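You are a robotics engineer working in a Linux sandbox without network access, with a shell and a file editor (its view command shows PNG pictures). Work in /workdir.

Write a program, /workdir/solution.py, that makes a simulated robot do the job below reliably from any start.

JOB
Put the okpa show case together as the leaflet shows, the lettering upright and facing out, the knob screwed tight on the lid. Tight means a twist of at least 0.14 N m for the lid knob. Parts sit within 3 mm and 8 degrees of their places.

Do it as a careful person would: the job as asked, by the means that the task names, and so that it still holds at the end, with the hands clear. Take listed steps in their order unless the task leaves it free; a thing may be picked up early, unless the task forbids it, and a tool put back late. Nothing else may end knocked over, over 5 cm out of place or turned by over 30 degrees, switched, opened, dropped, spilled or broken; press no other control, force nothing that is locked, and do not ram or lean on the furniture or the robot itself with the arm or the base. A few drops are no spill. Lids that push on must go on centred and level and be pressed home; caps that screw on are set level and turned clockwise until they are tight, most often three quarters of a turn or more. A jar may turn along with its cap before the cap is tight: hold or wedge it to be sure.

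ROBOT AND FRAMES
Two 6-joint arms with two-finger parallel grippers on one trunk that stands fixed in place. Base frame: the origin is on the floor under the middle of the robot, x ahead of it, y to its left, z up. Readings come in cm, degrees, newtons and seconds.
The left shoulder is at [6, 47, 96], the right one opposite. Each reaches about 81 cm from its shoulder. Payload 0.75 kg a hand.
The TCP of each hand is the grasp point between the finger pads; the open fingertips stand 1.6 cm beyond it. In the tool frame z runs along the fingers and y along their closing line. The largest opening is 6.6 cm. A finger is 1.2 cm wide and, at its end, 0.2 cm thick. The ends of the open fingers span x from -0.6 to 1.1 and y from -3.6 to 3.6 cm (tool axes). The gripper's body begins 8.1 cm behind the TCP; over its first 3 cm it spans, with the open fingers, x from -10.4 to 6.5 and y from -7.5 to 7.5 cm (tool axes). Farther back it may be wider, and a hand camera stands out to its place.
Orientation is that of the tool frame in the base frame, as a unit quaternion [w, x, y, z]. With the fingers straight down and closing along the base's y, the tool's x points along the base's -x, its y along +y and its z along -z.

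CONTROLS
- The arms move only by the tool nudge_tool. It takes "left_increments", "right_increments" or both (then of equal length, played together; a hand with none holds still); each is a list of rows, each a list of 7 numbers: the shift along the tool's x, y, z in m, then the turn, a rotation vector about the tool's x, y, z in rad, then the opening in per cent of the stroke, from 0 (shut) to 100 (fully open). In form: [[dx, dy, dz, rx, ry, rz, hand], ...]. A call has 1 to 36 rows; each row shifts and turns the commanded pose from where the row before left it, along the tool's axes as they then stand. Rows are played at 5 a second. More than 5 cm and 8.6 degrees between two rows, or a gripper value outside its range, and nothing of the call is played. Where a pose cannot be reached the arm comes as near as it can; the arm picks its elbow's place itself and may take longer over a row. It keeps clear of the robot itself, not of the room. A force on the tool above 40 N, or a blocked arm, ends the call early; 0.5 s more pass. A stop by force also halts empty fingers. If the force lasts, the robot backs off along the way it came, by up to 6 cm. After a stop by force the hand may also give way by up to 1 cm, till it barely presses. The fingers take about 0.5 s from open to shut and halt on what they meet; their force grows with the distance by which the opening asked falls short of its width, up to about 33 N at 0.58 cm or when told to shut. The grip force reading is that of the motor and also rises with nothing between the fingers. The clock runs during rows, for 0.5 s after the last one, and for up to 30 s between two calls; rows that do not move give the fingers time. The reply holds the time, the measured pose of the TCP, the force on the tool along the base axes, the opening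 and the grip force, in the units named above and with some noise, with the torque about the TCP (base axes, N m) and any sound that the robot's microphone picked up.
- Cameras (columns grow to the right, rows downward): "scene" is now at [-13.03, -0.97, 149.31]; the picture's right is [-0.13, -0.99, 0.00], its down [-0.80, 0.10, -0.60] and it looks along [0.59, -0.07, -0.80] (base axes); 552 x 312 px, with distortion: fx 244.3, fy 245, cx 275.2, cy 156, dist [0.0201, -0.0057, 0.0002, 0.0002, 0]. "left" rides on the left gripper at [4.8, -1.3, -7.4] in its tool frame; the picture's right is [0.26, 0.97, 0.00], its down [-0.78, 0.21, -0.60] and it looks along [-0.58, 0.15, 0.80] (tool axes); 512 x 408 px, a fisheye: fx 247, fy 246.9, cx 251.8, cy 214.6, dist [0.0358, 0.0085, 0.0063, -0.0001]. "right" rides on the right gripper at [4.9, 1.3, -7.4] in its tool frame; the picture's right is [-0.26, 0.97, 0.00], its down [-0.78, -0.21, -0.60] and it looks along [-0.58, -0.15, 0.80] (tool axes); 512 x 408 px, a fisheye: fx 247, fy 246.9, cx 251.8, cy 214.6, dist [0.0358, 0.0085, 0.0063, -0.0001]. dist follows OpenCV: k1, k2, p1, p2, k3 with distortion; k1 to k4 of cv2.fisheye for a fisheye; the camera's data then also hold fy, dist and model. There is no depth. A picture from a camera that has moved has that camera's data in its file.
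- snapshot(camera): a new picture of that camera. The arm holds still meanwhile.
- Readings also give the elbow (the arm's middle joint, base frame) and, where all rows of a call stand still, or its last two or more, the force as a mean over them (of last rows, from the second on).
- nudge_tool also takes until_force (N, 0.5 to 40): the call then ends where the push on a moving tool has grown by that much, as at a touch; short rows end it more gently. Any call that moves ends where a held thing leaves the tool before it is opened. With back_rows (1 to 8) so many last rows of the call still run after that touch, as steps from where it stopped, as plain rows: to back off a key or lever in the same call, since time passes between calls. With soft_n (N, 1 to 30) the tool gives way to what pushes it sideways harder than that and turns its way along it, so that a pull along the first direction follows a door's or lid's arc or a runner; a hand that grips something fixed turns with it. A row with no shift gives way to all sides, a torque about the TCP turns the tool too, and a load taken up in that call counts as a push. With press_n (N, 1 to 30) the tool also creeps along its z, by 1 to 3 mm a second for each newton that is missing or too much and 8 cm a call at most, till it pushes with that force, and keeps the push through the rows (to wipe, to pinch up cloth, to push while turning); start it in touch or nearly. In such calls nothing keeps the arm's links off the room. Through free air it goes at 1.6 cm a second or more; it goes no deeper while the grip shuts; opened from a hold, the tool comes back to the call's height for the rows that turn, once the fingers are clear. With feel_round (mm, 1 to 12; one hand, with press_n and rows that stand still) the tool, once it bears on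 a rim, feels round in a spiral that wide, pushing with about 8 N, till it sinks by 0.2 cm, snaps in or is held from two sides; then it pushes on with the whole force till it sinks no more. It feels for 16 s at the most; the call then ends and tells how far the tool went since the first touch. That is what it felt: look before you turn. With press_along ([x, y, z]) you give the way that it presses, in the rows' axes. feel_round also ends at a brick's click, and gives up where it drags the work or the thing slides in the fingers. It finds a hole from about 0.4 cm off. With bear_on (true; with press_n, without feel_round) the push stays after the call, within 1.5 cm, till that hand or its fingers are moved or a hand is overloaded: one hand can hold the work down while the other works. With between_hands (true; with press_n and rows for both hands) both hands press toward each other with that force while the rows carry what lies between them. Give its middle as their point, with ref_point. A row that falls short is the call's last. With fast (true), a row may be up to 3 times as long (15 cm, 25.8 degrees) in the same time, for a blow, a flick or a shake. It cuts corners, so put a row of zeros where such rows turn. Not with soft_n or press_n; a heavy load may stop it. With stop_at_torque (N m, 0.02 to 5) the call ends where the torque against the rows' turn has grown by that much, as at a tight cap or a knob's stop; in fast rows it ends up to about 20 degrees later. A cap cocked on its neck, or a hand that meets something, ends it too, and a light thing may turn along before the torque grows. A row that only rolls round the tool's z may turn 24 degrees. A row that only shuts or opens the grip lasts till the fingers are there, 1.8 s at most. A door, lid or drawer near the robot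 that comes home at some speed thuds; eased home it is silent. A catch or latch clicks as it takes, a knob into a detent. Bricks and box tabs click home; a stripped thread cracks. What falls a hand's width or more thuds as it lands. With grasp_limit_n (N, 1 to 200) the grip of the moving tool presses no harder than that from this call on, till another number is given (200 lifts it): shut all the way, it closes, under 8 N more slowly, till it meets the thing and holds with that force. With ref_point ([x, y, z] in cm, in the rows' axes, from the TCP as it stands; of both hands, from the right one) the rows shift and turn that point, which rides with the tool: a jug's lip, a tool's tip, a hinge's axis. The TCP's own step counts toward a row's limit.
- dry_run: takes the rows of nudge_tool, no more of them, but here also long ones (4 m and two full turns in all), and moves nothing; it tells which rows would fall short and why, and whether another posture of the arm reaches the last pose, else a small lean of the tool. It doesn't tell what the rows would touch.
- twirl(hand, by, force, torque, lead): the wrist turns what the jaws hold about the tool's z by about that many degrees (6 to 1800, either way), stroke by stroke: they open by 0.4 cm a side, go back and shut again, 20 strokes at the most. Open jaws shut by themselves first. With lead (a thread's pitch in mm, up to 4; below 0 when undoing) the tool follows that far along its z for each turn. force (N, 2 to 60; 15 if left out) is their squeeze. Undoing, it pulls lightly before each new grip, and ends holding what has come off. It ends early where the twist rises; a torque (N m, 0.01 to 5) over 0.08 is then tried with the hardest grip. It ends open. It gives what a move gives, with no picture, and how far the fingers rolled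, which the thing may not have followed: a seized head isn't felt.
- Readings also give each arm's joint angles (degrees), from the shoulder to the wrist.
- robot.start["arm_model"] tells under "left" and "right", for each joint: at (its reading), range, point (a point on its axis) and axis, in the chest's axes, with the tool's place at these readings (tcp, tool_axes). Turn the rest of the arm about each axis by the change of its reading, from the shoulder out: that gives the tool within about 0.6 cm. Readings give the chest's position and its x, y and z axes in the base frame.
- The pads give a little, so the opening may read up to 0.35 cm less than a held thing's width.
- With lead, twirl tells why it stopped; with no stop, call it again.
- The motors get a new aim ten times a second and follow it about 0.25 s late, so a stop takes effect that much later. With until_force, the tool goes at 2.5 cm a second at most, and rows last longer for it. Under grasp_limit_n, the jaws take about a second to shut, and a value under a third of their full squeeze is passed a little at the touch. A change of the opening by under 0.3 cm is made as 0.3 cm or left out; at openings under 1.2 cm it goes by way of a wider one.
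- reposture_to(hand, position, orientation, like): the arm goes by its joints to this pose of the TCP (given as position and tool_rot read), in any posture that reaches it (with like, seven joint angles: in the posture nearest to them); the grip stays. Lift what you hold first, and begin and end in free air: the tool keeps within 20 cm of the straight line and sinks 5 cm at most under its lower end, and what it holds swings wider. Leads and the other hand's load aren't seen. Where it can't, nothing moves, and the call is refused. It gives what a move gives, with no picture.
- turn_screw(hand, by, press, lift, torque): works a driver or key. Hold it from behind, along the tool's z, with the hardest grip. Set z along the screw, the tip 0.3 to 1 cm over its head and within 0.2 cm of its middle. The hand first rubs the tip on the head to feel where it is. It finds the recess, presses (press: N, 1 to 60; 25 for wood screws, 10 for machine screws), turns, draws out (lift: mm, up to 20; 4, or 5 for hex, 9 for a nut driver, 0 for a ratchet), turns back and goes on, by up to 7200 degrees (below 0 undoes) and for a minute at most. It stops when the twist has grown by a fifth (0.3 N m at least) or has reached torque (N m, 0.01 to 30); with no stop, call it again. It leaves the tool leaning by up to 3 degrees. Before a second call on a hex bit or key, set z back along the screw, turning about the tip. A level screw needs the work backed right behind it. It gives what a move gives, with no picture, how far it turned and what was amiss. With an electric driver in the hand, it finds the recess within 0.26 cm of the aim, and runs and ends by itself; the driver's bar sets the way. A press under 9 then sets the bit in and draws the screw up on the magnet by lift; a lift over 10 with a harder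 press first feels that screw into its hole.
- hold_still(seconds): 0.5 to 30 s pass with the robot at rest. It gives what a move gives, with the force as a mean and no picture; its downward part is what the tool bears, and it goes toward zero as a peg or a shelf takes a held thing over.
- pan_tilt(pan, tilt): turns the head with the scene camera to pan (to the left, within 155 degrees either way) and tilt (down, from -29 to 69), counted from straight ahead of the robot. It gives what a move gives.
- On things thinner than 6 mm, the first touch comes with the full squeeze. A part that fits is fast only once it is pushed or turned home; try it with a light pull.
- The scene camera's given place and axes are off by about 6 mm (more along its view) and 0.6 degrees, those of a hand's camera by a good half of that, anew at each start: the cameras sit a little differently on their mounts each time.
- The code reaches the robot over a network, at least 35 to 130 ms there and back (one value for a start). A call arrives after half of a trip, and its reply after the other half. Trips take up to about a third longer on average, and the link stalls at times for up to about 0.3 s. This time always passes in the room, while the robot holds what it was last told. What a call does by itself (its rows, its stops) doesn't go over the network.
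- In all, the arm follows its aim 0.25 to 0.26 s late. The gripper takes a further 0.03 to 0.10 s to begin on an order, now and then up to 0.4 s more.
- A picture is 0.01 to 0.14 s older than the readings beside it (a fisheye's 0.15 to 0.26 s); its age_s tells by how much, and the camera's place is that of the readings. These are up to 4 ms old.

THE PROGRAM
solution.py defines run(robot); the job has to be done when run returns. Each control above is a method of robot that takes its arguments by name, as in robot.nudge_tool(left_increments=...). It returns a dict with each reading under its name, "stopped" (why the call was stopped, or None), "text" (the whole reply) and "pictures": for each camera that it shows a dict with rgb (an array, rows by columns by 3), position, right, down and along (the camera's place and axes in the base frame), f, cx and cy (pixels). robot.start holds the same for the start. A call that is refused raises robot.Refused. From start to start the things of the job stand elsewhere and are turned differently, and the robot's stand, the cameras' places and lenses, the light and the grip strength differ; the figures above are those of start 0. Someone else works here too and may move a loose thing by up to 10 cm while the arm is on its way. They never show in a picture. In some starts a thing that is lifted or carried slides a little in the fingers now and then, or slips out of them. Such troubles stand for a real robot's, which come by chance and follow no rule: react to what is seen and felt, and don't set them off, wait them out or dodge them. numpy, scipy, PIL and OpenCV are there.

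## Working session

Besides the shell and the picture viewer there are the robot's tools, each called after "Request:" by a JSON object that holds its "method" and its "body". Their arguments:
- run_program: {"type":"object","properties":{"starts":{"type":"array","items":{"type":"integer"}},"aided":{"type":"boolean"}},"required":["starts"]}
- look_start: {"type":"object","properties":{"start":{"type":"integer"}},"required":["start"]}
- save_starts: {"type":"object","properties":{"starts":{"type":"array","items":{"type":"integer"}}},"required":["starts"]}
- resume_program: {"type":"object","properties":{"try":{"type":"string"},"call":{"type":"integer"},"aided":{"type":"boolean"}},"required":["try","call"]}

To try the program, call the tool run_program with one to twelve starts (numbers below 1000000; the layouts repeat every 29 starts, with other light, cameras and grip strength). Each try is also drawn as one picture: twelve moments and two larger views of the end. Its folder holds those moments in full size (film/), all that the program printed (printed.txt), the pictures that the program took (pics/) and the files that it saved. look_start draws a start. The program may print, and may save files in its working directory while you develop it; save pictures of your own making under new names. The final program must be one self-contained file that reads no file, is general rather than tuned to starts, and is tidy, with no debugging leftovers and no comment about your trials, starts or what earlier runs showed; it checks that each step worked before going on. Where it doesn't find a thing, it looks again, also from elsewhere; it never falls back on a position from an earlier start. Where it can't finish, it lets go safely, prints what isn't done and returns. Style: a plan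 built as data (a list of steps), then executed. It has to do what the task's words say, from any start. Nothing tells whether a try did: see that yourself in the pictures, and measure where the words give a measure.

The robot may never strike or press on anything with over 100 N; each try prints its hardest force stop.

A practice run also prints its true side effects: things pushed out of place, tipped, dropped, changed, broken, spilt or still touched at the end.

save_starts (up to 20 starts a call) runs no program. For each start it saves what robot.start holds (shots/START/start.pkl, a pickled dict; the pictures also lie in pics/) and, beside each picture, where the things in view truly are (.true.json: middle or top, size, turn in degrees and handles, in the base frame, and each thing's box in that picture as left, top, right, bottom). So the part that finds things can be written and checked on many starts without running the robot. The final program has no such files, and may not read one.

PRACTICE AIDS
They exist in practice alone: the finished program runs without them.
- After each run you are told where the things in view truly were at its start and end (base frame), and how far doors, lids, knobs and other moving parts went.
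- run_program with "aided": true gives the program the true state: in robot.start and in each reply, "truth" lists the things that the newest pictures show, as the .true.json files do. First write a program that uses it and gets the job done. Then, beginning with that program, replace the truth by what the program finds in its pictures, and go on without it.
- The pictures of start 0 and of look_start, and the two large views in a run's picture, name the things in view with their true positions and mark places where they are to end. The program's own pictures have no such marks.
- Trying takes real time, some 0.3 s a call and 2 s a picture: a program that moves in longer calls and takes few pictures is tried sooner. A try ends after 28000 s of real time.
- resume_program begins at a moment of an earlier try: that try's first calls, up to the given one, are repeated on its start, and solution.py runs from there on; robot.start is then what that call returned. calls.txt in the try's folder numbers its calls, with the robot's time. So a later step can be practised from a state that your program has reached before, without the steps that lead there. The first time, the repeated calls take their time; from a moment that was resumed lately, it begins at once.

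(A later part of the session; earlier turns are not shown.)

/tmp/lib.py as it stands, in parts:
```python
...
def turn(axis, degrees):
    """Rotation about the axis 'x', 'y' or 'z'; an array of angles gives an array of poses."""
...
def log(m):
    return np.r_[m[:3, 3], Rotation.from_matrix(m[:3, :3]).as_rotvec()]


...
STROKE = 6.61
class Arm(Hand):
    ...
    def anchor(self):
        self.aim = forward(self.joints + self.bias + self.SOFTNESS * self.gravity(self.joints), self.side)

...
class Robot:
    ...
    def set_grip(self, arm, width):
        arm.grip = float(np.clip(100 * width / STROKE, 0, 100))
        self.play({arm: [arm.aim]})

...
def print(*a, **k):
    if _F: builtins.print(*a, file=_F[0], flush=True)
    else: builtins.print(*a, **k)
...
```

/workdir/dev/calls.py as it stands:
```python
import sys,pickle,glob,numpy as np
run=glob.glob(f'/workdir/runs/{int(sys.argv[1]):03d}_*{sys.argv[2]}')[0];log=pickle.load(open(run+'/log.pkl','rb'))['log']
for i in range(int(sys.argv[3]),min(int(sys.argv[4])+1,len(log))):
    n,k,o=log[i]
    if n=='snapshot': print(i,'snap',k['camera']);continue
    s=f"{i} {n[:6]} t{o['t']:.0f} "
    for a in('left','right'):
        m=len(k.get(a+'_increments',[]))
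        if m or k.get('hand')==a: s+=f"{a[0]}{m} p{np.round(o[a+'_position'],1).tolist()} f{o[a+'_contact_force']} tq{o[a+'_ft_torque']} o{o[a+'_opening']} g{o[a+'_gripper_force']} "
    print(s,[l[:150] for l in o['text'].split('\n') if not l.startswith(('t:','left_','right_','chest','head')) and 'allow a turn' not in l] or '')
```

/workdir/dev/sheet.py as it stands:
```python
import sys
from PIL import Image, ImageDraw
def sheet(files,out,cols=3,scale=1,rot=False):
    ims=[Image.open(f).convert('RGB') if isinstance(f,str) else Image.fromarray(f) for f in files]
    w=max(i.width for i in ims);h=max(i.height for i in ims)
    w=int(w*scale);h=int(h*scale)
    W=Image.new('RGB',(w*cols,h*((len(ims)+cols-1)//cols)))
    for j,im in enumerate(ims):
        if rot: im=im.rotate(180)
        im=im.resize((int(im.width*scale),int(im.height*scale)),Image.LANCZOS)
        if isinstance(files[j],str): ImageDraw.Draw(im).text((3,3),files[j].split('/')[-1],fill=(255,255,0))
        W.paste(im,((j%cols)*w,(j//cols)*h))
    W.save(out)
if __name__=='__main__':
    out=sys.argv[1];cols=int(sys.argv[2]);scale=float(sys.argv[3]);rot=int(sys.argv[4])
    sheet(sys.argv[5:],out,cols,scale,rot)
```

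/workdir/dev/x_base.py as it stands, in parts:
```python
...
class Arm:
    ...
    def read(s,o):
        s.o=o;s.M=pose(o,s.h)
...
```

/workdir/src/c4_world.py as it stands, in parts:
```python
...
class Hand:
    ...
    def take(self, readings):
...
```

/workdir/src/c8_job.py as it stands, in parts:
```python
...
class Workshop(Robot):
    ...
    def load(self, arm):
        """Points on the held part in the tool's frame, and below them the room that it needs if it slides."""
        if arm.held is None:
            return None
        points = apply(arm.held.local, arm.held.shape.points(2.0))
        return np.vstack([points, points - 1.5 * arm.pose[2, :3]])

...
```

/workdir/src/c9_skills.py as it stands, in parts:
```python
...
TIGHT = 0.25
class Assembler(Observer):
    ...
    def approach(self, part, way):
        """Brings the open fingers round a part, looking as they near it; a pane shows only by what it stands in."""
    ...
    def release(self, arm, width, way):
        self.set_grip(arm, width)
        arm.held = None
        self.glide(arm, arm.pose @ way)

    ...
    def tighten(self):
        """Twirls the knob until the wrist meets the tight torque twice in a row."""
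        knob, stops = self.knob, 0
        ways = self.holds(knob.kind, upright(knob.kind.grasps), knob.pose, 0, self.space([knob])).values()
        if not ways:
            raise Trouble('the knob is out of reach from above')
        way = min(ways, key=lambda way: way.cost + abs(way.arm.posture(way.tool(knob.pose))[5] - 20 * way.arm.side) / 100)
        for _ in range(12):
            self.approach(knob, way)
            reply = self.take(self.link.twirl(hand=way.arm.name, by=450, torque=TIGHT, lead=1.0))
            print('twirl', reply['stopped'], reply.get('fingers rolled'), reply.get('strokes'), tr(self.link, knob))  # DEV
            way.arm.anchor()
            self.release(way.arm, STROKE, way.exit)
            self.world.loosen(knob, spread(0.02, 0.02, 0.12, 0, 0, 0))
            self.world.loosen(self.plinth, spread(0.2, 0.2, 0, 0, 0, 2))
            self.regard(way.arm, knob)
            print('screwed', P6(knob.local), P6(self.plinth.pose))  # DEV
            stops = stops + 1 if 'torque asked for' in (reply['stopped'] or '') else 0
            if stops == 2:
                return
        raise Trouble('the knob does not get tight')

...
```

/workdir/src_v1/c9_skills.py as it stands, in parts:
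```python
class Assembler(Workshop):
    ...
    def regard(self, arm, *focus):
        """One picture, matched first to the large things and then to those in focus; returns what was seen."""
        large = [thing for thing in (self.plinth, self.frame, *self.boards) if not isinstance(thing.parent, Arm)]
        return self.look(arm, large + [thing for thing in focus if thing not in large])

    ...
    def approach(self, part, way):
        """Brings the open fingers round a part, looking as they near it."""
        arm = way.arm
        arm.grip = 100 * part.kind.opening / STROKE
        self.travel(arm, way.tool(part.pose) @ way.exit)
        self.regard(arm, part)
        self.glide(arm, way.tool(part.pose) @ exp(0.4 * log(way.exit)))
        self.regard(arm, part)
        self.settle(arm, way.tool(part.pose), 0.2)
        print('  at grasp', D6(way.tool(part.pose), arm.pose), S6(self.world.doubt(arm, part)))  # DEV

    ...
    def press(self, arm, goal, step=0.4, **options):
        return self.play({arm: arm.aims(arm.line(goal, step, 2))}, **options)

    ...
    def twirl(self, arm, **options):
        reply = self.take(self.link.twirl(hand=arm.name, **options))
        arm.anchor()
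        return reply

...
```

```bash
cd /workdir && python3 - <<'E'
def sub(f,a,b,n=1):
    s=open(f).read();assert s.count(a)>=1,(f,a);open(f,'w').write(s.replace(a,b))
sub('src/c9_skills.py','''        for _ in range(12):
            self.approach(knob, way)
            reply = self.take(self.link.twirl(hand=way.arm.name, by=450, torque=TIGHT, lead=1.0))
''','''        arm = way.arm
        for _ in range(12):
            self.approach(knob, way)
            reply = self.take(self.link.twirl(hand=arm.name, by=450, torque=TIGHT, lead=1.0))
''')
sub('src/c9_skills.py','''            way.arm.anchor()
            self.release(way.arm, STROKE, way.exit)
''','''            arm.anchor()
            self.set_grip(arm, STROKE)
            self.press(arm, arm.pose @ way.exit @ turn('z', arm.side * arm.joints[5] / 8), 1.0)
''')
sub('src/c9_skills.py','self.regard(way.arm, knob)','self.regard(arm, knob)')
E
grep -n JOINT_RANGE src/*.py; grep -n "^top frame" -A12 runs/025_start33/dev.txt | head -44 | cut -c1-220; python3 dev/calls.py 25 start33 346 366 | cut -c1-150
```

```text
src/c1_geometry.py:132:JOINT_RANGE = np.array([[-175, -104, 2, -175, -105, -175], [175, 70, 178, 175, 126, 175]], float)
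214:top frame     cost 0.4 seat [0. 0.] | l tilt 0 at [ 0.3 -8.   1.9] c0.4 c0.0 d0
215-   see 352 l top frame 0.25 53 False
216-set the top frame on the posts: the left hand meets something on its way
217-TROUBLE 353 ['fit', 'carry_out', 'take_up', 'fetch', 'grab', 'approach', 'settle']
218-   see 357 s top frame 0.23 31 False
219:top frame     cost 0.4 seat [0. 0.] | l tilt 0 at [-0.3 -8.   1.9] c0.4 c0.0 d0
220-   see 359 l top frame 0.01 1 False
221-set the top frame on the posts: the top frame is not where it was
222-TROUBLE 359 ['fit', 'carry_out', 'take_up', 'fetch', 'grab', 'approach', 'miss']
223-  locate top frame [(array([42.3 , 39.3 ,  0.92,  0.  ,  0.  , 86.1 ]), '1.00')]
224:top frame     cost 0.5 seat [0. 0.] | l tilt 10 at [ 0.1 -8.   2. ] c0.4 c0.0 d0
225-  at grasp [-0.07 -0.02  0.06 -0.08  0.07 -0.05] [0.14 0.06 0.08 0.16 0.13 0.34]
226-  in hand moved [ 0.13 -0.01  0.03 -0.1  -0.36 -0.01] [0.07 0.01 0.06 0.07 0.14 0.2 ] 2.96
227-  in hand moved [-0.04  0.    0.02 -0.04  0.03  0.06] [0.04 0.01 0.05 0.06 0.08 0.2 ] 2.96
228-  in hand moved [ 0.01 -0.   -0.01  0.03  0.04 -0.01] [0.03 0.01 0.05 0.06 0.08 0.2 ] 2.96
229-   line [-0.02  0.12  1.57  0.26  0.18 -0.09]
230-   line [-0.05  0.07  1.26  0.22  0.22  0.03]
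231-  felt [ 0.22  0.11  0.04  0.19 -0.53  0.16] -0.63 [-0.3  0.4  7.4]
232-   wide 384 r plinth same 0.76 [-0.02  0.05  0.05  0.26 -0.36  0.08]
233-  in hand moved [-0.   -0.   -0.01 -0.27 -0.44  0.02] [0.1  0.02 0.1  0.21 0.22 0.36] 2.96
234-  dip [ 0.12  0.06 -0.01 -0.07 -0.09  0.07] 0.13 -0.79 [-0.3  0.4  7.4]
235-  down -0.7 [ 0.29  0.14  0.02  0.22 -0.59  0.07] [-0.1  1.1 12.7]
236-  left True [ 0.04  0.09  0.02  0.03 -0.09 -0.04] [0.02 0.02 0.02 0.09 0.07 0.07]
346 nudge_ t593 l22 p[30.2, 39.2, 106.2] f[1.8, -2.3, 0.8] tq[0.04, 0.01, 0.05] o6.59 g0.0  
347 nudge_ t597 r21 p[30.8, -40.4, 106.2] f[1.8, 0.8, 1.7] tq[0.03, -0.05, -0.07] o6.55 g0.1  
348 snap scene
349 nudge_ t604 l20 p[48.5, 40.4, 84.1] f[-3.6, -0.2, 0.2] tq[0.04, -0.02, -0.05] o5.22 g0.1  
350 snap left
351 nudge_ t606 l6 p[48.8, 40.3, 79.9] f[0.8, 0.7, 1.4] tq[-0.03, 0.0, -0.07] o5.22 g0.0  
352 snap left
353 nudge_ t608 l5 p[49.2, 40.3, 78.2] f[-8.5, 3.3, 23.8] tq[-0.01, -0.34, 0.1] o5.03 g0.1  
354 hold_s t610  
355 nudge_ t612 l9 p[49.0, 40.3, 83.7] f[0.0, -0.2, -2.2] tq[-0.03, -0.07, 0.01] o5.22 g0.2  
356 nudge_ t617 l20 p[30.5, 39.2, 106.1] f[2.4, -0.7, 1.0] tq[0.02, -0.02, 0.03] o6.59 g0.2  
357 snap scene
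358 nudge_ t622 l13 p[48.7, 39.6, 84.2] f[-3.8, 0.2, 0.5] tq[0.05, 0.04, 0.0] o5.22 g0.1  
359 snap left
360 hold_s t624  
361 nudge_ t627 l13 p[30.2, 39.3, 106.1] f[1.2, 0.0, 2.0] tq[0.02, 0.03, -0.04] o6.59 g0.1  
362 snap scene
363 nudge_ t635 l20 p[51.5, 37.9, 84.0] f[-2.8, 0.4, -0.3] tq[0.0, 0.06, 0.0] o5.22 g0.0  
364 snap left
365 nudge_ t637 l6 p[51.5, 38.8, 79.7] f[0.3, -0.3, 1.0] tq[-0.01, 0.03, -0.01] o5.22 g0.1  
366 snap left
```

```bash
cd /workdir && cat > dev/n3.py <<'E'
import sys,glob,pickle,re,numpy as np,collections
out=collections.defaultdict(list)
for d in sorted(sum([glob.glob(f'runs/{r}_*') for r in sys.argv[1:]],[])):
    D=pickle.load(open(d+'/log.pkl','rb'));log=D['log']
    for k in range(1,len(log)):
        for s in('left','right'):
            if log[k][0]=='nudge_tool' and s+'_increments' in log[k][1] and log[k][1][s+'_increments'][0][6]==0 and log[k][2][s+'_opening']>0.1:
                p=k-1
                while s+'_opening' not in log[p][2] or log[p][0]=='snapshot': p-=1
                if log[p][2][s+'_gripper_force']>5 or log[p][2][s+'_opening']<1: continue
                sn=[i for i in range(k) if log[i][0]=='snapshot'][-2:]
                v=[[ (t,f,g) for m,c,t,uv,f,g in D['seen'] if m==i][-1:] for i in sn]
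                if all(v): out[v[1][0][0].split()[-1]].append('/'.join('-' if x[0][1] is None else '%d%s'%(100*x[0][1].mean(),'' if x[0][2] else 'F') for x in v))
for k,v in out.items(): print(k,len(v),' '.join(x for x in v if 'F' in x or '-' in x.split('/')[0] and k!='pane' or (k!='pane' and ('-' in x or min(map(int,x.split('/')))<70))))
E
python3 dev/n3.py 025 017; grep -n "^knob" -A14 runs/025_start39/dev.txt | head -40 | cut -c1-200
```

```text
post 113 68/84 59/90 56/92 94/64
pane 120 
frame 24 
lid 20 
knob 17 60/52 71/56 60/60 73/64
319:knob          cost 0.7 seat [0. 0.] | l tilt 20 at [-0.2 -0.1  2.2] c0.4 c0.0 d0
320-   see 537 l knob 0.00 0 False
321-set the knob on the stud: the knob is not where it was
322-TROUBLE 537 ['fit', 'carry_out', 'take_up', 'fetch', 'grab', 'approach', 'miss']
323-  locate knob [(array([45.5 , 41.7 ,  0.91,  0.  ,  0.  ,  0.  ]), '0.99')]
324:knob          cost 0.7 seat [0. 0.] | l tilt 20 at [-0.1  0.2  2.2] c0.4 c0.0 d0
325-  at grasp [ 0.1   0.03 -0.    0.06  0.07 -0.  ] [0.12 0.09 0.07 0.38 0.12 0.97]
326-  in hand moved [0.07 0.01 0.06 0.93 0.02 0.13] [0.02 0.02 0.04 0.84 0.67 0.92] 3.27
327-   wide 557 r plinth same 0.91 [ 0.12 -0.01  0.03  0.06 -0.04  0.11]
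328-  in hand moved [-0.02 -0.   -0.01 -0.25  0.5  -0.42] [0.02 0.02 0.04 0.77 0.63 0.77] 3.16
329-   wide 560 r top frame same 0.92 [-0.12 -0.02 -0.04 -0.02 -0.07 -0.23]
330-  in hand moved [-0.01 -0.    0.01 -0.25  0.31 -0.02] [0.02 0.02 0.04 0.63 0.61 0.67] 3.16
331-   line [ 0.03 -0.03  1.35 -0.22 -0.06 -0.17]
332-   wide 564 l lid same 0.86 [-0.07  0.32 -0.28  0.7   0.23 -0.03]
333-   line [ 0.01 -0.04  1.04 -0.02 -0.01 -0.18]
334-  felt [ 0.04 -0.14  0.93 -1.25 -0.51  0.07] 0.23 [ 1.4 -3.5  7.8]
335-   wide 568 l lid same 0.81 [-0.04 -0.13  0.16 -0.37  0.01  0.1 ]
336-  in hand moved [-0.01 -0.    0.02 -0.28 -0.28 -0.05] [0.02 0.02 0.04 0.6  0.61 0.55] 3.16
337-   line [ 0.07  0.01  1.48 -0.13  0.01  0.06]
338-   line [-0.01  0.12  0.73  0.03  0.19  0.14]
```

```bash
cd /workdir && grep -n "locate\|DONE" runs/025_start37/dev.txt | cut -c1-150 | head -12;  grep -n "^lid  " -A100 runs/025_start37/dev.txt | grep -v "line\|felt" | head -90 | cut -c1-200
```

```text
1:  locate post board [(array([49.7, 27.9,  0. ,  0. ,  0. , -2.1]), '0.84')]
2:  locate pane board [(array([ 47.5, -35.7,   0. ,   0. ,   0. ,  -3.5]), '1.09')]
3:  locate plinth [(array([50.3, -3.5,  0. ,  0. ,  0. ,  0.3]), '1.59')]
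4:  locate top frame [(array([42.8, 31.1,  0.9,  0. ,  0. , 74.7]), '1.00')]
5:  locate leaflet [(array([71.3,  6.5,  0. ,  0. ,  0. , -4.4]), '0.93')]
6:  locate lid [(array([ 40. , -35.2,   0.9,   0. ,   0. ,  86.4]), '0.87')]
7:  locate knob [(array([66.5, 13.8,  0. ,  0. ,  0. ,  0. ]), '1.00')]
8:DONE 12 find the parts cpu 7
13:DONE 28 draw the plinth within reach cpu 11
60:DONE 113 stand post 1 in the plinth cpu 62
77:DONE 145 stand post 2 in the plinth cpu 68
95:DONE 177 stand post 3 in the plinth cpu 76
250:lid           cost 0.0 seat [0. 0.] | r tilt 0 at [-0.1 -0.2  3.1] c0.0 c0.0 d0
251-  at grasp [ 0.08 -0.07  0.04 -0.13  0.02  0.02] [0.05 0.04 0.07 0.1  0.14 0.2 ]
252-  in hand moved [ 0.02 -0.    0.02 -0.01  0.17 -0.12] [0.02 0.01 0.05 0.05 0.11 0.24] 2.5
253-  in hand moved [-0.01  0.   -0.01 -0.05  0.18  0.09] [0.02 0.01 0.05 0.05 0.1  0.21] 2.5
254-   wide 438 r lid same 0.85 [-0.01  0.01 -0.   -0.01 -0.05  0.06]
255-   wide 439 l plinth same 0.67 [ 0.01 -0.12  0.07 -0.12  0.   -0.08]
256-  in hand moved [-0.    0.01 -0.    0.05 -0.    0.06] [0.02 0.01 0.05 0.06 0.11 0.21] 2.5
257-   see 441 r top frame 0.52 17 False
261-  in hand moved [ 0.18  0.   -0.02 -0.25 -0.79 -0.02] [0.09 0.02 0.13 0.61 0.57 0.39] 2.5
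262-  dip [ 0.12 -0.13 -0.12  0.91 -0.22 -0.15] 0.16 -0.68 [2.  1.8 9.1]
263-  down -0.7 [ 0.12 -0.09 -0.13  0.53 -0.1  -0.22] [-4.6 -5.   1.6]
264-   wide 451 r lid JUMP 0.96 [-0.04  0.2   0.07 -1.17  0.25 -0.04]
265-   wide 453 l lid same 0.74 [ 0.04 -0.2  -0.87  1.01  0.11  0.08]
266-   wide 456 r top frame same 0.86 [ 0.11  0.15  0.7   0.54 -0.51  0.09]
267-   wide 456 r lid same 0.80 [-0.19  0.6  -0.75 -0.44  0.24 -0.49]
268-  left True [ 0.2  -0.06  0.69  0.08 -0.41 -0.4 ] [0.21 0.2  0.04 0.17 0.16 0.5 ]
269-lay the lid in the frame: the lid does not sit right
270-TROUBLE 456 ['fit', 'carry_out', 'confirm']
271-   wide 460 s lid same 0.95 [-0.87  0.33 -0.01  0.01  0.1  -0.05]
272:lid           cost 0.0 seat [0. 0.] | r tilt 0 at [-0.2 -0.1  3.1] c0.0 c0.0 d0
273-   wide 462 r lid same 0.95 [ 0.7  -0.13 -0.7  -0.4   0.37  0.01]
274-   wide 464 r post board same 0.86 [-0.41  0.58  0.34  0.28 -0.23  0.59]
275-   wide 464 r lid same 0.92 [ 0.13 -0.22 -0.68 -0.43  0.31 -0.19]
276-  at grasp [-0.02 -0.    0.09 -0.07 -0.04 -0.14] [0.08 0.06 0.09 0.15 0.18 0.27]
277-  in hand moved [-0.04  0.03 -0.07 -0.14 -0.09 -0.05] [0.02 0.01 0.05 0.12 0.09 0.31] 2.5
278-  in hand moved [ 0.    0.   -0.02 -0.04  0.06 -0.21] [0.02 0.01 0.05 0.1  0.08 0.24] 2.5
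279-  in hand moved [-0.    0.   -0.01  0.01  0.05 -0.04] [0.02 0.01 0.05 0.09 0.09 0.23] 2.5
280-   see 478 r top frame 0.00 0 False
284-   wide 482 l top frame same 0.83 [ 0.15  0.12 -0.03 -0.03  0.1  -0.11]
285-  in hand moved [ 0.09 -0.    0.    0.04  0.32 -0.26] [0.09 0.02 0.13 0.52 0.41 0.37] 2.5
286-  dip [ 0.02 -0.1  -0.08  0.08  0.23 -0.58] 0.20 -0.73 [ 1.9  1.5 10.2]
287-  down -0.7 [ 0.17 -0.04 -0.07  0.39 -0.44 -0.34] [-0.6 -0.7 11.7]
288-  left True [ 0.04  0.06 -0.06  0.09  0.03  0.14] [0.02 0.01 0.02 0.14 0.11 0.14]
289-DONE 488 lay the lid in the frame cpu 159
290-  truth [{'name': 'show case lid', 'centre': [41.8, -8.5, 92.3], 'yaw': -180.0, 'tilt': 0, 'foot_top_z': [90.4, 94.2]}] [41.23 -8.6  90.36 -0.07 -0.06 -0.13]
291-knob          cost 2.5 seat [0. 0.] | l tilt 30 at [-0.2  0.2  2.2] c1.7 c0.2 d0
292-   see 497 l knob 0.34 13 False
293-set the knob on the stud: the knob is not where it was
294-TROUBLE 497 ['fit', 'carry_out', 'take_up', 'fetch', 'grab', 'approach', 'miss']
295-  locate knob [(array([63.5, 12.8,  0.8,  0. ,  0. ,  0. ]), '1.00')]
296-   wide 504 l knob JUMP 0.62 [ 0.35 -0.44 -0.73 -0.2  -0.02  0.14]
297-knob          cost 2.9 seat [0. 0.] | l tilt 40^ at [-0.7  0.5  1.7] c1.6 c0.0 d0
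298-   wide 506 l knob same 0.74 [-0.31 -0.03  0.54 -0.34 -0.42  0.88]
299-   wide 508 l knob same 0.65 [ 0.21 -0.19  0.47 -0.37 -0.41 -0.84]
300-  at grasp [-0.12 -0.09  0.08  0.16  0.15 -0.14] [0.14 0.25 0.08 0.74 0.21 0.93]
301-   see 515 l post board 0.80 16 False
302-   wide 515 l knob JUMP 0.79 [-0.1  -0.07  0.53  7.13 19.06 -2.87]
303-  in hand moved [-0.8   0.    0.49  5.54 19.79  1.56] [0.03 0.02 0.04 0.9  1.32 0.72] 3.19
304-set the knob on the stud: the knob has shifted in the fingers
305-TROUBLE 515 ['fit', 'carry_out', 'take_up', 'fetch', 'as_planned']
306-knob          cost 0.0 seat [0. 0.] | l tilt 60^ at [-0.9  0.7  0.8] c0.0 c0.0 d0
307-   wide 520 r top frame same 0.70 [-0.09  0.    0.04  0.07  0.03 -0.12]
308-  in hand moved [ 0.01  0.02  0.05 -0.87 -0.77 -0.15] [0.03 0.02 0.04 0.82 0.82 0.49] 3.18
309-   wide 523 r lid same 0.94 [ 0.11 -0.02 -0.02 -0.09  0.04  0.03]
310-   wide 523 r knob same 1.00 [ 0.14  0.22 -0.09  3.5  -0.8   5.86]
311-  in hand moved [ 0.06  0.01 -0.01 -6.4   1.06  0.08] [0.17 0.03 0.23 2.79 1.18 0.52] 3.18
312-set the knob on the stud: the knob has shifted in the fingers
313-TROUBLE 524 ['fit', 'carry_out', 'insert', 'enter', 'as_planned']
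314-knob          cost 0.0 seat [0. 0.] | l tilt 60^ at [-0.9  0.6  0.8] c0.0 c0.0 d0
315-  in hand moved [-0.07  0.01 -0.01  7.03 -0.83 -0.36] [0.03 0.02 0.04 0.72 0.94 0.49] 3.18
316-set the knob on the stud: the knob has shifted in the fingers
317-TROUBLE 528 ['fit', 'carry_out', 'bring', 'as_planned']
318-knob          cost 0.0 seat [0. 0.] | l tilt 60^ at [-0.9  0.6  0.7] c0.0 c0.0 d0
319-   wide 532 r knob same 0.91 [ 0.02 -0.07 -0.01  4.26  2.88  3.79]
320-  in hand moved [-0.13  0.   -0.14 -3.94  1.98 -0.58] [0.18 0.03 0.22 2.44 1.15 0.54] 3.18
321-   wide 535 r knob same 0.87 [ 0.21  0.12 -0.13  1.6  -0.46  3.05]
322-  in hand moved [ 0.12 -0.03  0.21 -1.44  0.83  0.07] [0.18 0.02 0.22 3.35 1.22 0.52] 3.18
326-  in hand moved [ 0.07 -0.01 -0.14 -2.98  0.74  0.31] [0.12 0.02 0.12 3.41 1.17 0.56] 3.17
327-  dip [ 0.15  0.21  0.01  0.6  -0.47  3.15] 0.21 -0.69 [-0.9  1.7  5.3]
328-  down -0.7 [ 0.07  0.05  0.01 -0.05 -0.79  0.15] [-4.6  3.9  4. ]
329-   wide 546 r top frame same 0.74 [-0.07  0.11  0.06  0.07 -0.03 -0.13]
330-   wide 547 l lid same 0.90 [-0.1  -0.1  -0.    0.05 -0.3   0.12]
331-   wide 547 l plinth same 0.69 [ 0.35  0.04  0.07 -0.11 -0.1   0.39]
332-  left True [ 0.08 -0.01  0.08 -0.41 -0.22  0.07] [0.03 0.07 0.04 0.62 0.61 1.1 ]
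333-DONE 547 set the knob on the stud cpu 187
334-  truth [{'name': 'lid knob', 'centre': [41.8, -8.6, 94.7], 'yaw': 144.0, 'tilt': 0, 'foot_top_z': [93.5, 95.9]}] [ 41.29  -8.47  93.44  -0.17  -0.07 -71.68]
335-  at grasp [ 0.06  0.03  0.03 -0.07 -0.11 -0.13] [0.06 0.05 0.07 0.18 0.2  0.51]
336-  !! 554 twirl None ['fingers rolled: 450.0', 'strokes: 6']
337-twirl None 450.0 6 [{'name': 'lid knob', 'centre': [41.8, -8.4, 94.6], 'yaw': 58.0, 'tilt': 0, 'foot_top_z': [93.4, 95.8]}]
338-   wide 557 r knob same 0.71 [ 0.06 -0.14 -0.19 -0.08 -0.3  -0.44]
339-screwed [ -0.08   0.02   3.03   0.04  -0.02 -72.53] [41.1  -8.6  73.93 -0.05 -0.02  0.21]
340-   wide 559 r knob same 0.80 [-0.17  0.19 -0.12  0.02 -0.   -1.06]
341-  at grasp [ 0.05  0.07 -0.11 -0.07  0.1  -0.1 ] [0.07 0.08 0.07 0.13 0.19 0.97]
342-  !! 564 twirl None ['fingers rolled: 450.0', 'strokes: 4']
343-twirl None 450.0 4 [{'name': 'lid knob', 'centre': [41.6, -8.5, 94.5], 'yaw': -23.0, 'tilt': 0, 'foot_top_z': [93.3, 95.7]}]
344-   wide 567 r top frame same 1.00 [ 0.09  0.04 -0.    0.01 -0.08  0.47]
345-   wide 567 r knob same 0.68 [ 0.25 -0.06 -0.44 -0.29 -0.46 -0.81]
346-screwed [ -0.04   0.06   2.76   0.05  -0.03 -74.21] [41.01 -8.68 73.93 -0.05 -0.02 -0.46]
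347-  at grasp [ 0.16 -0.    0.06 -0.08  0.19  0.31] [0.06 0.02 0.07 0.12 0.18 0.91]
348-  !! 573 twirl None ['fingers rolled: 450.0', 'strokes: 8']
```

```bash
cd /workdir && python3 dev/lv.py runs/025_start37 3 1.0 497 502 504 508 515 520; python3 - <<'E'
import pickle
log=pickle.load(open('/workdir/runs/025_start37/log.pkl','rb'))['log']
for i in (0,497,508,515,520):
    print(i,[{k:v for k,v in t.items() if k!='box'} for t in log[i][2].get('truth',[]) if 'knob' in t['name']][:1])
E
```

```text
0 [{'name': 'lid knob', 'centre': [64.5, 12.6, 75.8], 'size': [3.4, 3.2, 2.4], 'yaw': -129.0, 'tilt': 24, 'foot_top_z': [73.7, 77.8]}]
497 [{'name': 'lid knob', 'centre': [64.5, 12.6, 75.8], 'size': [3.4, 3.2, 2.4], 'yaw': -129.0, 'tilt': 24, 'foot_top_z': [73.7, 77.8]}]
508 [{'name': 'lid knob', 'centre': [64.5, 12.6, 75.8], 'size': [3.4, 3.2, 2.4], 'yaw': -129.0, 'tilt': 24, 'foot_top_z': [73.7, 77.8]}]
515 [{'name': 'lid knob', 'centre': [64.8, 12.8, 79.7], 'size': [3.4, 3.2, 2.4], 'yaw': -138.0, 'tilt': 22, 'foot_top_z': [77.8, 81.6]}]
520 [{'name': 'lid knob', 'centre': [41.5, -8.5, 99.2], 'size': [3.4, 3.2, 2.4], 'yaw': 149.0, 'tilt': 4, 'foot_top_z': [97.8, 100.5]}]
```

View /workdir/pics/a.png

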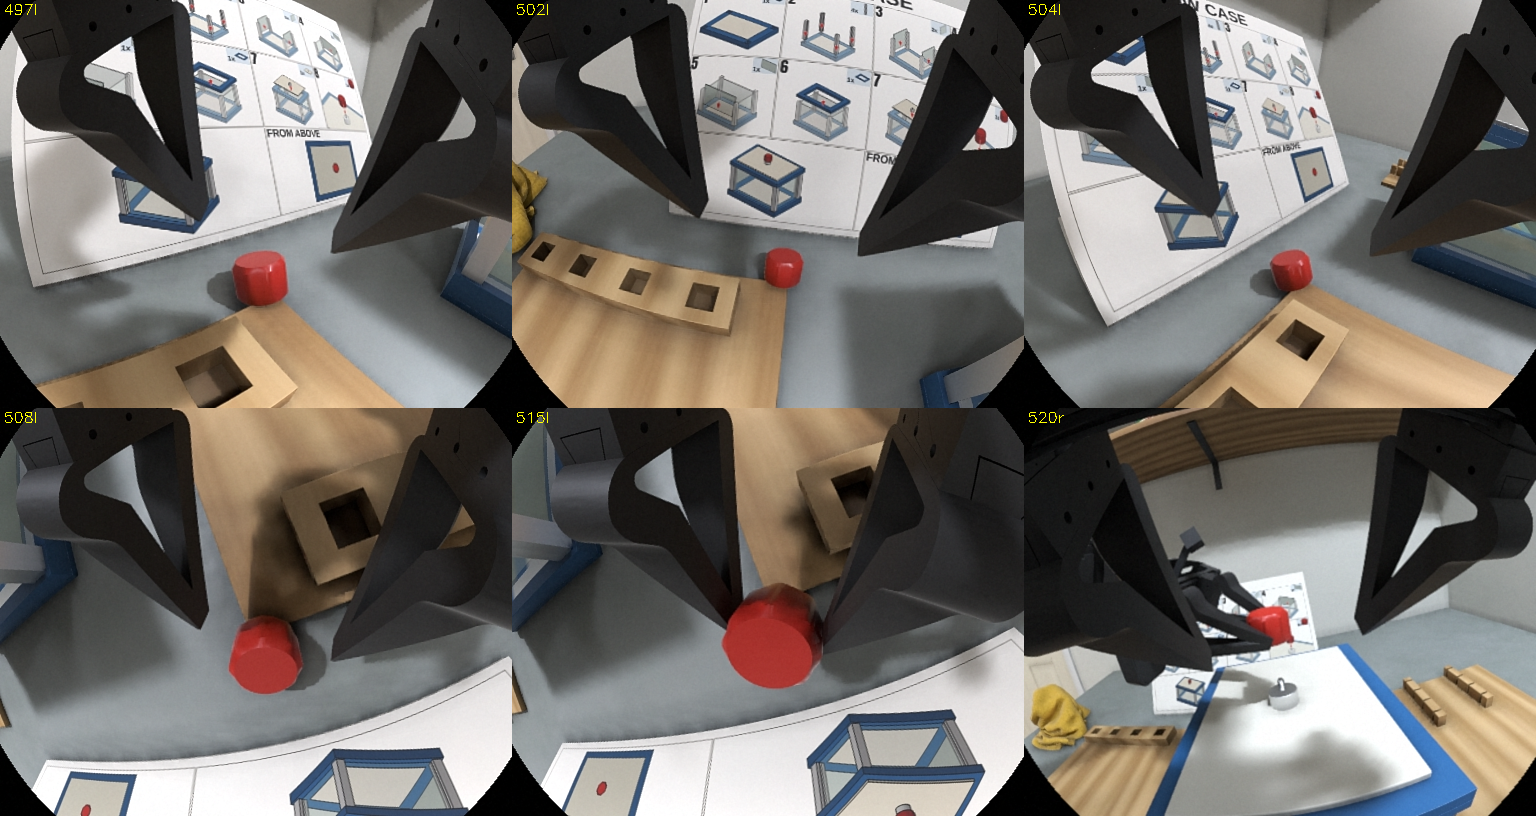

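```bash
cd /workdir && for s in 34 38; do sed -n '/DONE.*find the parts/,/DONE.*draw/p' runs/025_start$s/dev.txt | cut -c1-190; done; python3 dev/calls.py 25 start38 12 70 | grep -v snap | cut -c1-170 | head -48
```

```text
DONE 12 find the parts cpu 5
  tips [-10.95   7.66   2.89] [-11.08  -7.55   1.73]
draw the plinth within reach: a fingertip is not in its socket
TROUBLE 24 ['draw_plinth']
   wide 29 l top frame same 0.89 [-0.33 -0.27  0.01 -0.12  0.03 -0.04]
   wide 31 l top frame same 1.00 [-0.28 -0.18  0.11 -0.07  0.11 -0.26]
  tips [-11.25   7.82   1.95] [-11.32  -7.52   1.52]
   wide 42 l pane board same 0.97 [ 0.05 -0.18  0.23 -0.19 -0.05  0.37]
plinth [41.7   5.   74.07  0.    0.    0.93] [41.9   3.38 74.12 -0.   -0.02 -6.25]
draw the plinth within reach: the plinth did not follow the fingers
TROUBLE 43 ['draw_plinth']
  tips [11.74  7.75  2.13] [-11.44  -7.77   1.56]
plinth [41.7   6.   74.12  0.    0.    1.75] [41.7   5.19 74.12 -0.02 -0.02 -1.83]
DONE 60 draw the plinth within reach cpu 16
DONE 12 find the parts cpu 6
   see 14 l plinth 0.04 7 False
draw the plinth within reach: the plinth is not where it was
TROUBLE 14 ['draw_plinth', 'miss']
  locate plinth [(array([ 37.7,   9.7,   0. ,   0. ,   0. , 173.7]), '1.60')]
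   see 22 l post board 0.60 18 False
  tips [11.76  7.77  1.51] [11.79 -7.65  1.75]
plinth [37.6   7.   74.03  0.    0.   14.23] [37.41  9.3  73.94 -0.02 -0.02  5.06]
draw the plinth within reach: the plinth did not follow the fingers
TROUBLE 35 ['draw_plinth']
  tips [11.72  7.94  1.6 ] [12.01 -7.45  1.85]
plinth [38.1   7.   73.94  0.    0.   21.06] [37.72  9.39 73.93 -0.02 -0.02 12.54]
draw the plinth within reach: the plinth did not follow the fingers
TROUBLE 53 ['draw_plinth']
  tips [11.8   7.8   1.73] [-11.3   -7.81   1.53]
plinth [38.1   7.   73.93  0.    0.   20.54] [38.08  7.14 73.91  0.01  0.02 19.18]
DONE 71 draw the plinth within reach cpu 19
13 nudge_ t24 l11 p[58.9, 15.6, 82.9] f[-5.1, 2.9, 0.1] tq[0.0, 0.01, -0.06] o0.0 g26.3  
15 hold_s t25  
16 nudge_ t29 l17 p[30.2, 40.2, 105.9] f[2.3, -1.1, 0.7] tq[0.02, -0.05, 0.04] o6.59 g0.0  
17 nudge_ t32 r9 p[29.8, -39.3, 106.0] f[0.5, 1.0, 0.5] tq[-0.02, -0.04, -0.01] o6.59 g0.0  
19 nudge_ t38 l15 p[50.3, 17.4, 82.9] f[-2.8, 2.3, 0.3] tq[0.1, 0.01, -0.06] o0.0 g24.2  
21 nudge_ t40 l5 p[49.6, 17.4, 79.8] f[0.3, 0.6, 1.3] tq[0.05, 0.03, -0.06] o0.0 g23.8  
23 nudge_ t41 l3 p[49.9, 17.2, 78.6] f[-3.1, 1.9, 2.4] tq[-0.01, 0.08, 0.09] o0.0 g24.1  
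24 nudge_ t46 r23 p[47.9, 1.2, 84.0] f[-3.5, -5.0, 0.6] tq[0.04, 0.01, -0.05] o0.0 g25.9  
26 nudge_ t48 r5 p[47.5, 0.2, 80.5] f[-0.4, 0.4, 1.3] tq[-0.09, 0.03, -0.01] o0.0 g25.4  
28 nudge_ t50 r3 p[47.9, 0.6, 79.3] f[-3.2, -3.9, 0.8] tq[-0.06, 0.05, 0.07] o0.0 g25.9  
29 nudge_ t50 r2 p[47.8, 0.8, 79.2] f[-3.9, -5.1, 0.5] tq[0.04, -0.03, 0.0] o0.0 g25.9  
30 nudge_ t52 l6 p[50.2, 16.9, 76.8] f[-3.1, 1.8, 0.4] tq[0.06, 0.03, -0.04] o0.0 g24.4  
31 nudge_ t54 r6 p[48.3, 1.2, 77.8] f[-3.2, -2.7, 0.2] tq[-0.01, 0.07, 0.03] o0.0 g25.6  
32 nudge_ t57 l12 p[48.3, 18.8, 77.4] f[8.0, -1.3, 0.6] tq[0.05, 0.0, 0.01] o0.0 g23.7 r12 p[50.0, 3.5, 77.8] f[-9.1, -7.9, 3.1] tq[0.04, 0.01, 0.01] o0.0 g26.4  
33 nudge_ t59 l7 p[47.9, 18.9, 83.4] f[0.7, -0.9, -1.2] tq[0.03, 0.01, 0.03] o0.0 g24.4 r7 p[49.4, 2.8, 83.6] f[5.4, 6.9, -0.4] tq[0.01, -0.01, -0.02] o0.0 g25.8  
36 hold_s t61  
37 nudge_ t68 r20 p[30.3, -39.4, 106.3] f[1.9, 1.1, 0.6] tq[-0.07, -0.01, 0.06] o0.0 g26.1  
38 nudge_ t69 l5 p[48.4, 19.1, 82.8] f[-3.5, 1.8, 0.1] tq[-0.07, 0.01, 0.0] o0.0 g24.1  
40 nudge_ t71 l4 p[48.0, 19.3, 79.9] f[1.1, -0.2, 1.9] tq[0.02, 0.05, 0.02] o0.0 g24.0  
42 nudge_ t73 l3 p[48.4, 19.2, 78.5] f[-2.3, 2.6, 0.6] tq[0.03, 0.02, -0.03] o0.0 g23.9  
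43 nudge_ t78 r23 p[48.9, 2.7, 83.4] f[0.5, 0.7, 1.0] tq[-0.03, 0.0, -0.03] o0.0 g25.9  
45 nudge_ t80 r5 p[47.9, 2.0, 79.9] f[0.7, 1.0, 1.5] tq[-0.05, 0.02, -0.03] o0.0 g26.0  
47 nudge_ t81 r3 p[48.5, 2.5, 79.0] f[-2.9, -3.5, 1.8] tq[0.02, -0.01, 0.01] o0.0 g25.8  
48 nudge_ t83 l6 p[48.6, 19.1, 77.0] f[-2.6, 2.2, 1.4] tq[0.03, 0.09, 0.03] o0.0 g24.0  
49 nudge_ t85 r6 p[49.3, 3.2, 77.6] f[-5.5, -5.0, 1.3] tq[0.06, -0.02, 0.02] o0.0 g25.6  
50 nudge_ t88 l10 p[47.4, 20.2, 77.4] f[6.8, 0.1, -1.2] tq[0.06, 0.02, -0.03] o0.0 g23.9 r10 p[50.5, 5.2, 77.8] f[-8.4, -7.6, 3.6] tq[0.03, 0.05, 0.01] o0.0 g26.0  
51 nudge_ t90 l7 p[47.2, 20.3, 83.4] f[0.8, 0.6, -2.7] tq[-0.05, -0.02, -0.01] o0.0 g24.3 r7 p[49.5, 4.7, 83.4] f[3.9, 5.7, -2.0] tq[0.06, -0.03, 0.01] o0.0 g26.0  
54 hold_s t92  
55 nudge_ t99 r24 p[30.1, -39.0, 106.0] f[1.1, 1.3, 0.6] tq[0.0, -0.05, -0.02] o0.0 g25.6  
56 nudge_ t102 l15 p[47.3, 20.2, 83.0] f[-2.1, 1.6, -0.1] tq[-0.04, 0.0, 0.03] o0.0 g23.5  
58 nudge_ t104 l5 p[46.9, 20.6, 79.9] f[0.1, -0.1, 0.8] tq[0.04, 0.02, 0.0] o0.0 g23.2  
60 nudge_ t106 l3 p[47.2, 20.3, 78.5] f[-2.8, 2.5, 1.4] tq[0.08, 0.02, -0.01] o0.0 g23.7  
61 nudge_ t110 r17 p[28.1, 0.1, 83.5] f[-1.8, -3.0, 0.1] tq[-0.06, -0.03, 0.02] o0.0 g25.4  
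63 nudge_ t112 r5 p[28.1, -0.2, 80.4] f[0.9, -0.8, 1.4] tq[0.0, 0.05, -0.08] o0.0 g25.6  
65 nudge_ t113 r3 p[28.3, 0.1, 79.0] f[-1.9, -3.1, 1.5] tq[-0.03, 0.04, 0.04] o0.0 g25.8  
66 nudge_ t115 l6 p[47.6, 20.1, 77.1] f[-3.8, 2.6, 4.9] tq[-0.01, 0.04, -0.03] o0.0 g24.1  
67 nudge_ t117 r6 p[28.3, 0.5, 77.3] f[-0.3, -3.0, 2.0] tq[-0.04, 0.01, 0.03] o0.0 g26.0  
68 nudge_ t118 l6 p[46.5, 19.0, 77.2] f[3.7, -2.3, -1.5] tq[0.01, 0.05, -0.02] o0.0 g23.7 r6 p[30.0, -3.0, 77.6] f[0.5, 3.6, -1.0] tq[-0.1, -0.02, 0.0] o0.0 g25.5  
69 nudge_ t120 l7 p[46.2, 19.0, 83.2] f[0.9, 0.2, -1.7] tq[-0.03, -0.01, 0.0] o0.0 g23.9 r7 p[29.9, -3.3, 83.5] f[0.7, 0.5, -2.5] tq[0.04, 0.0, 0.04] o0.0 g26.3  
```

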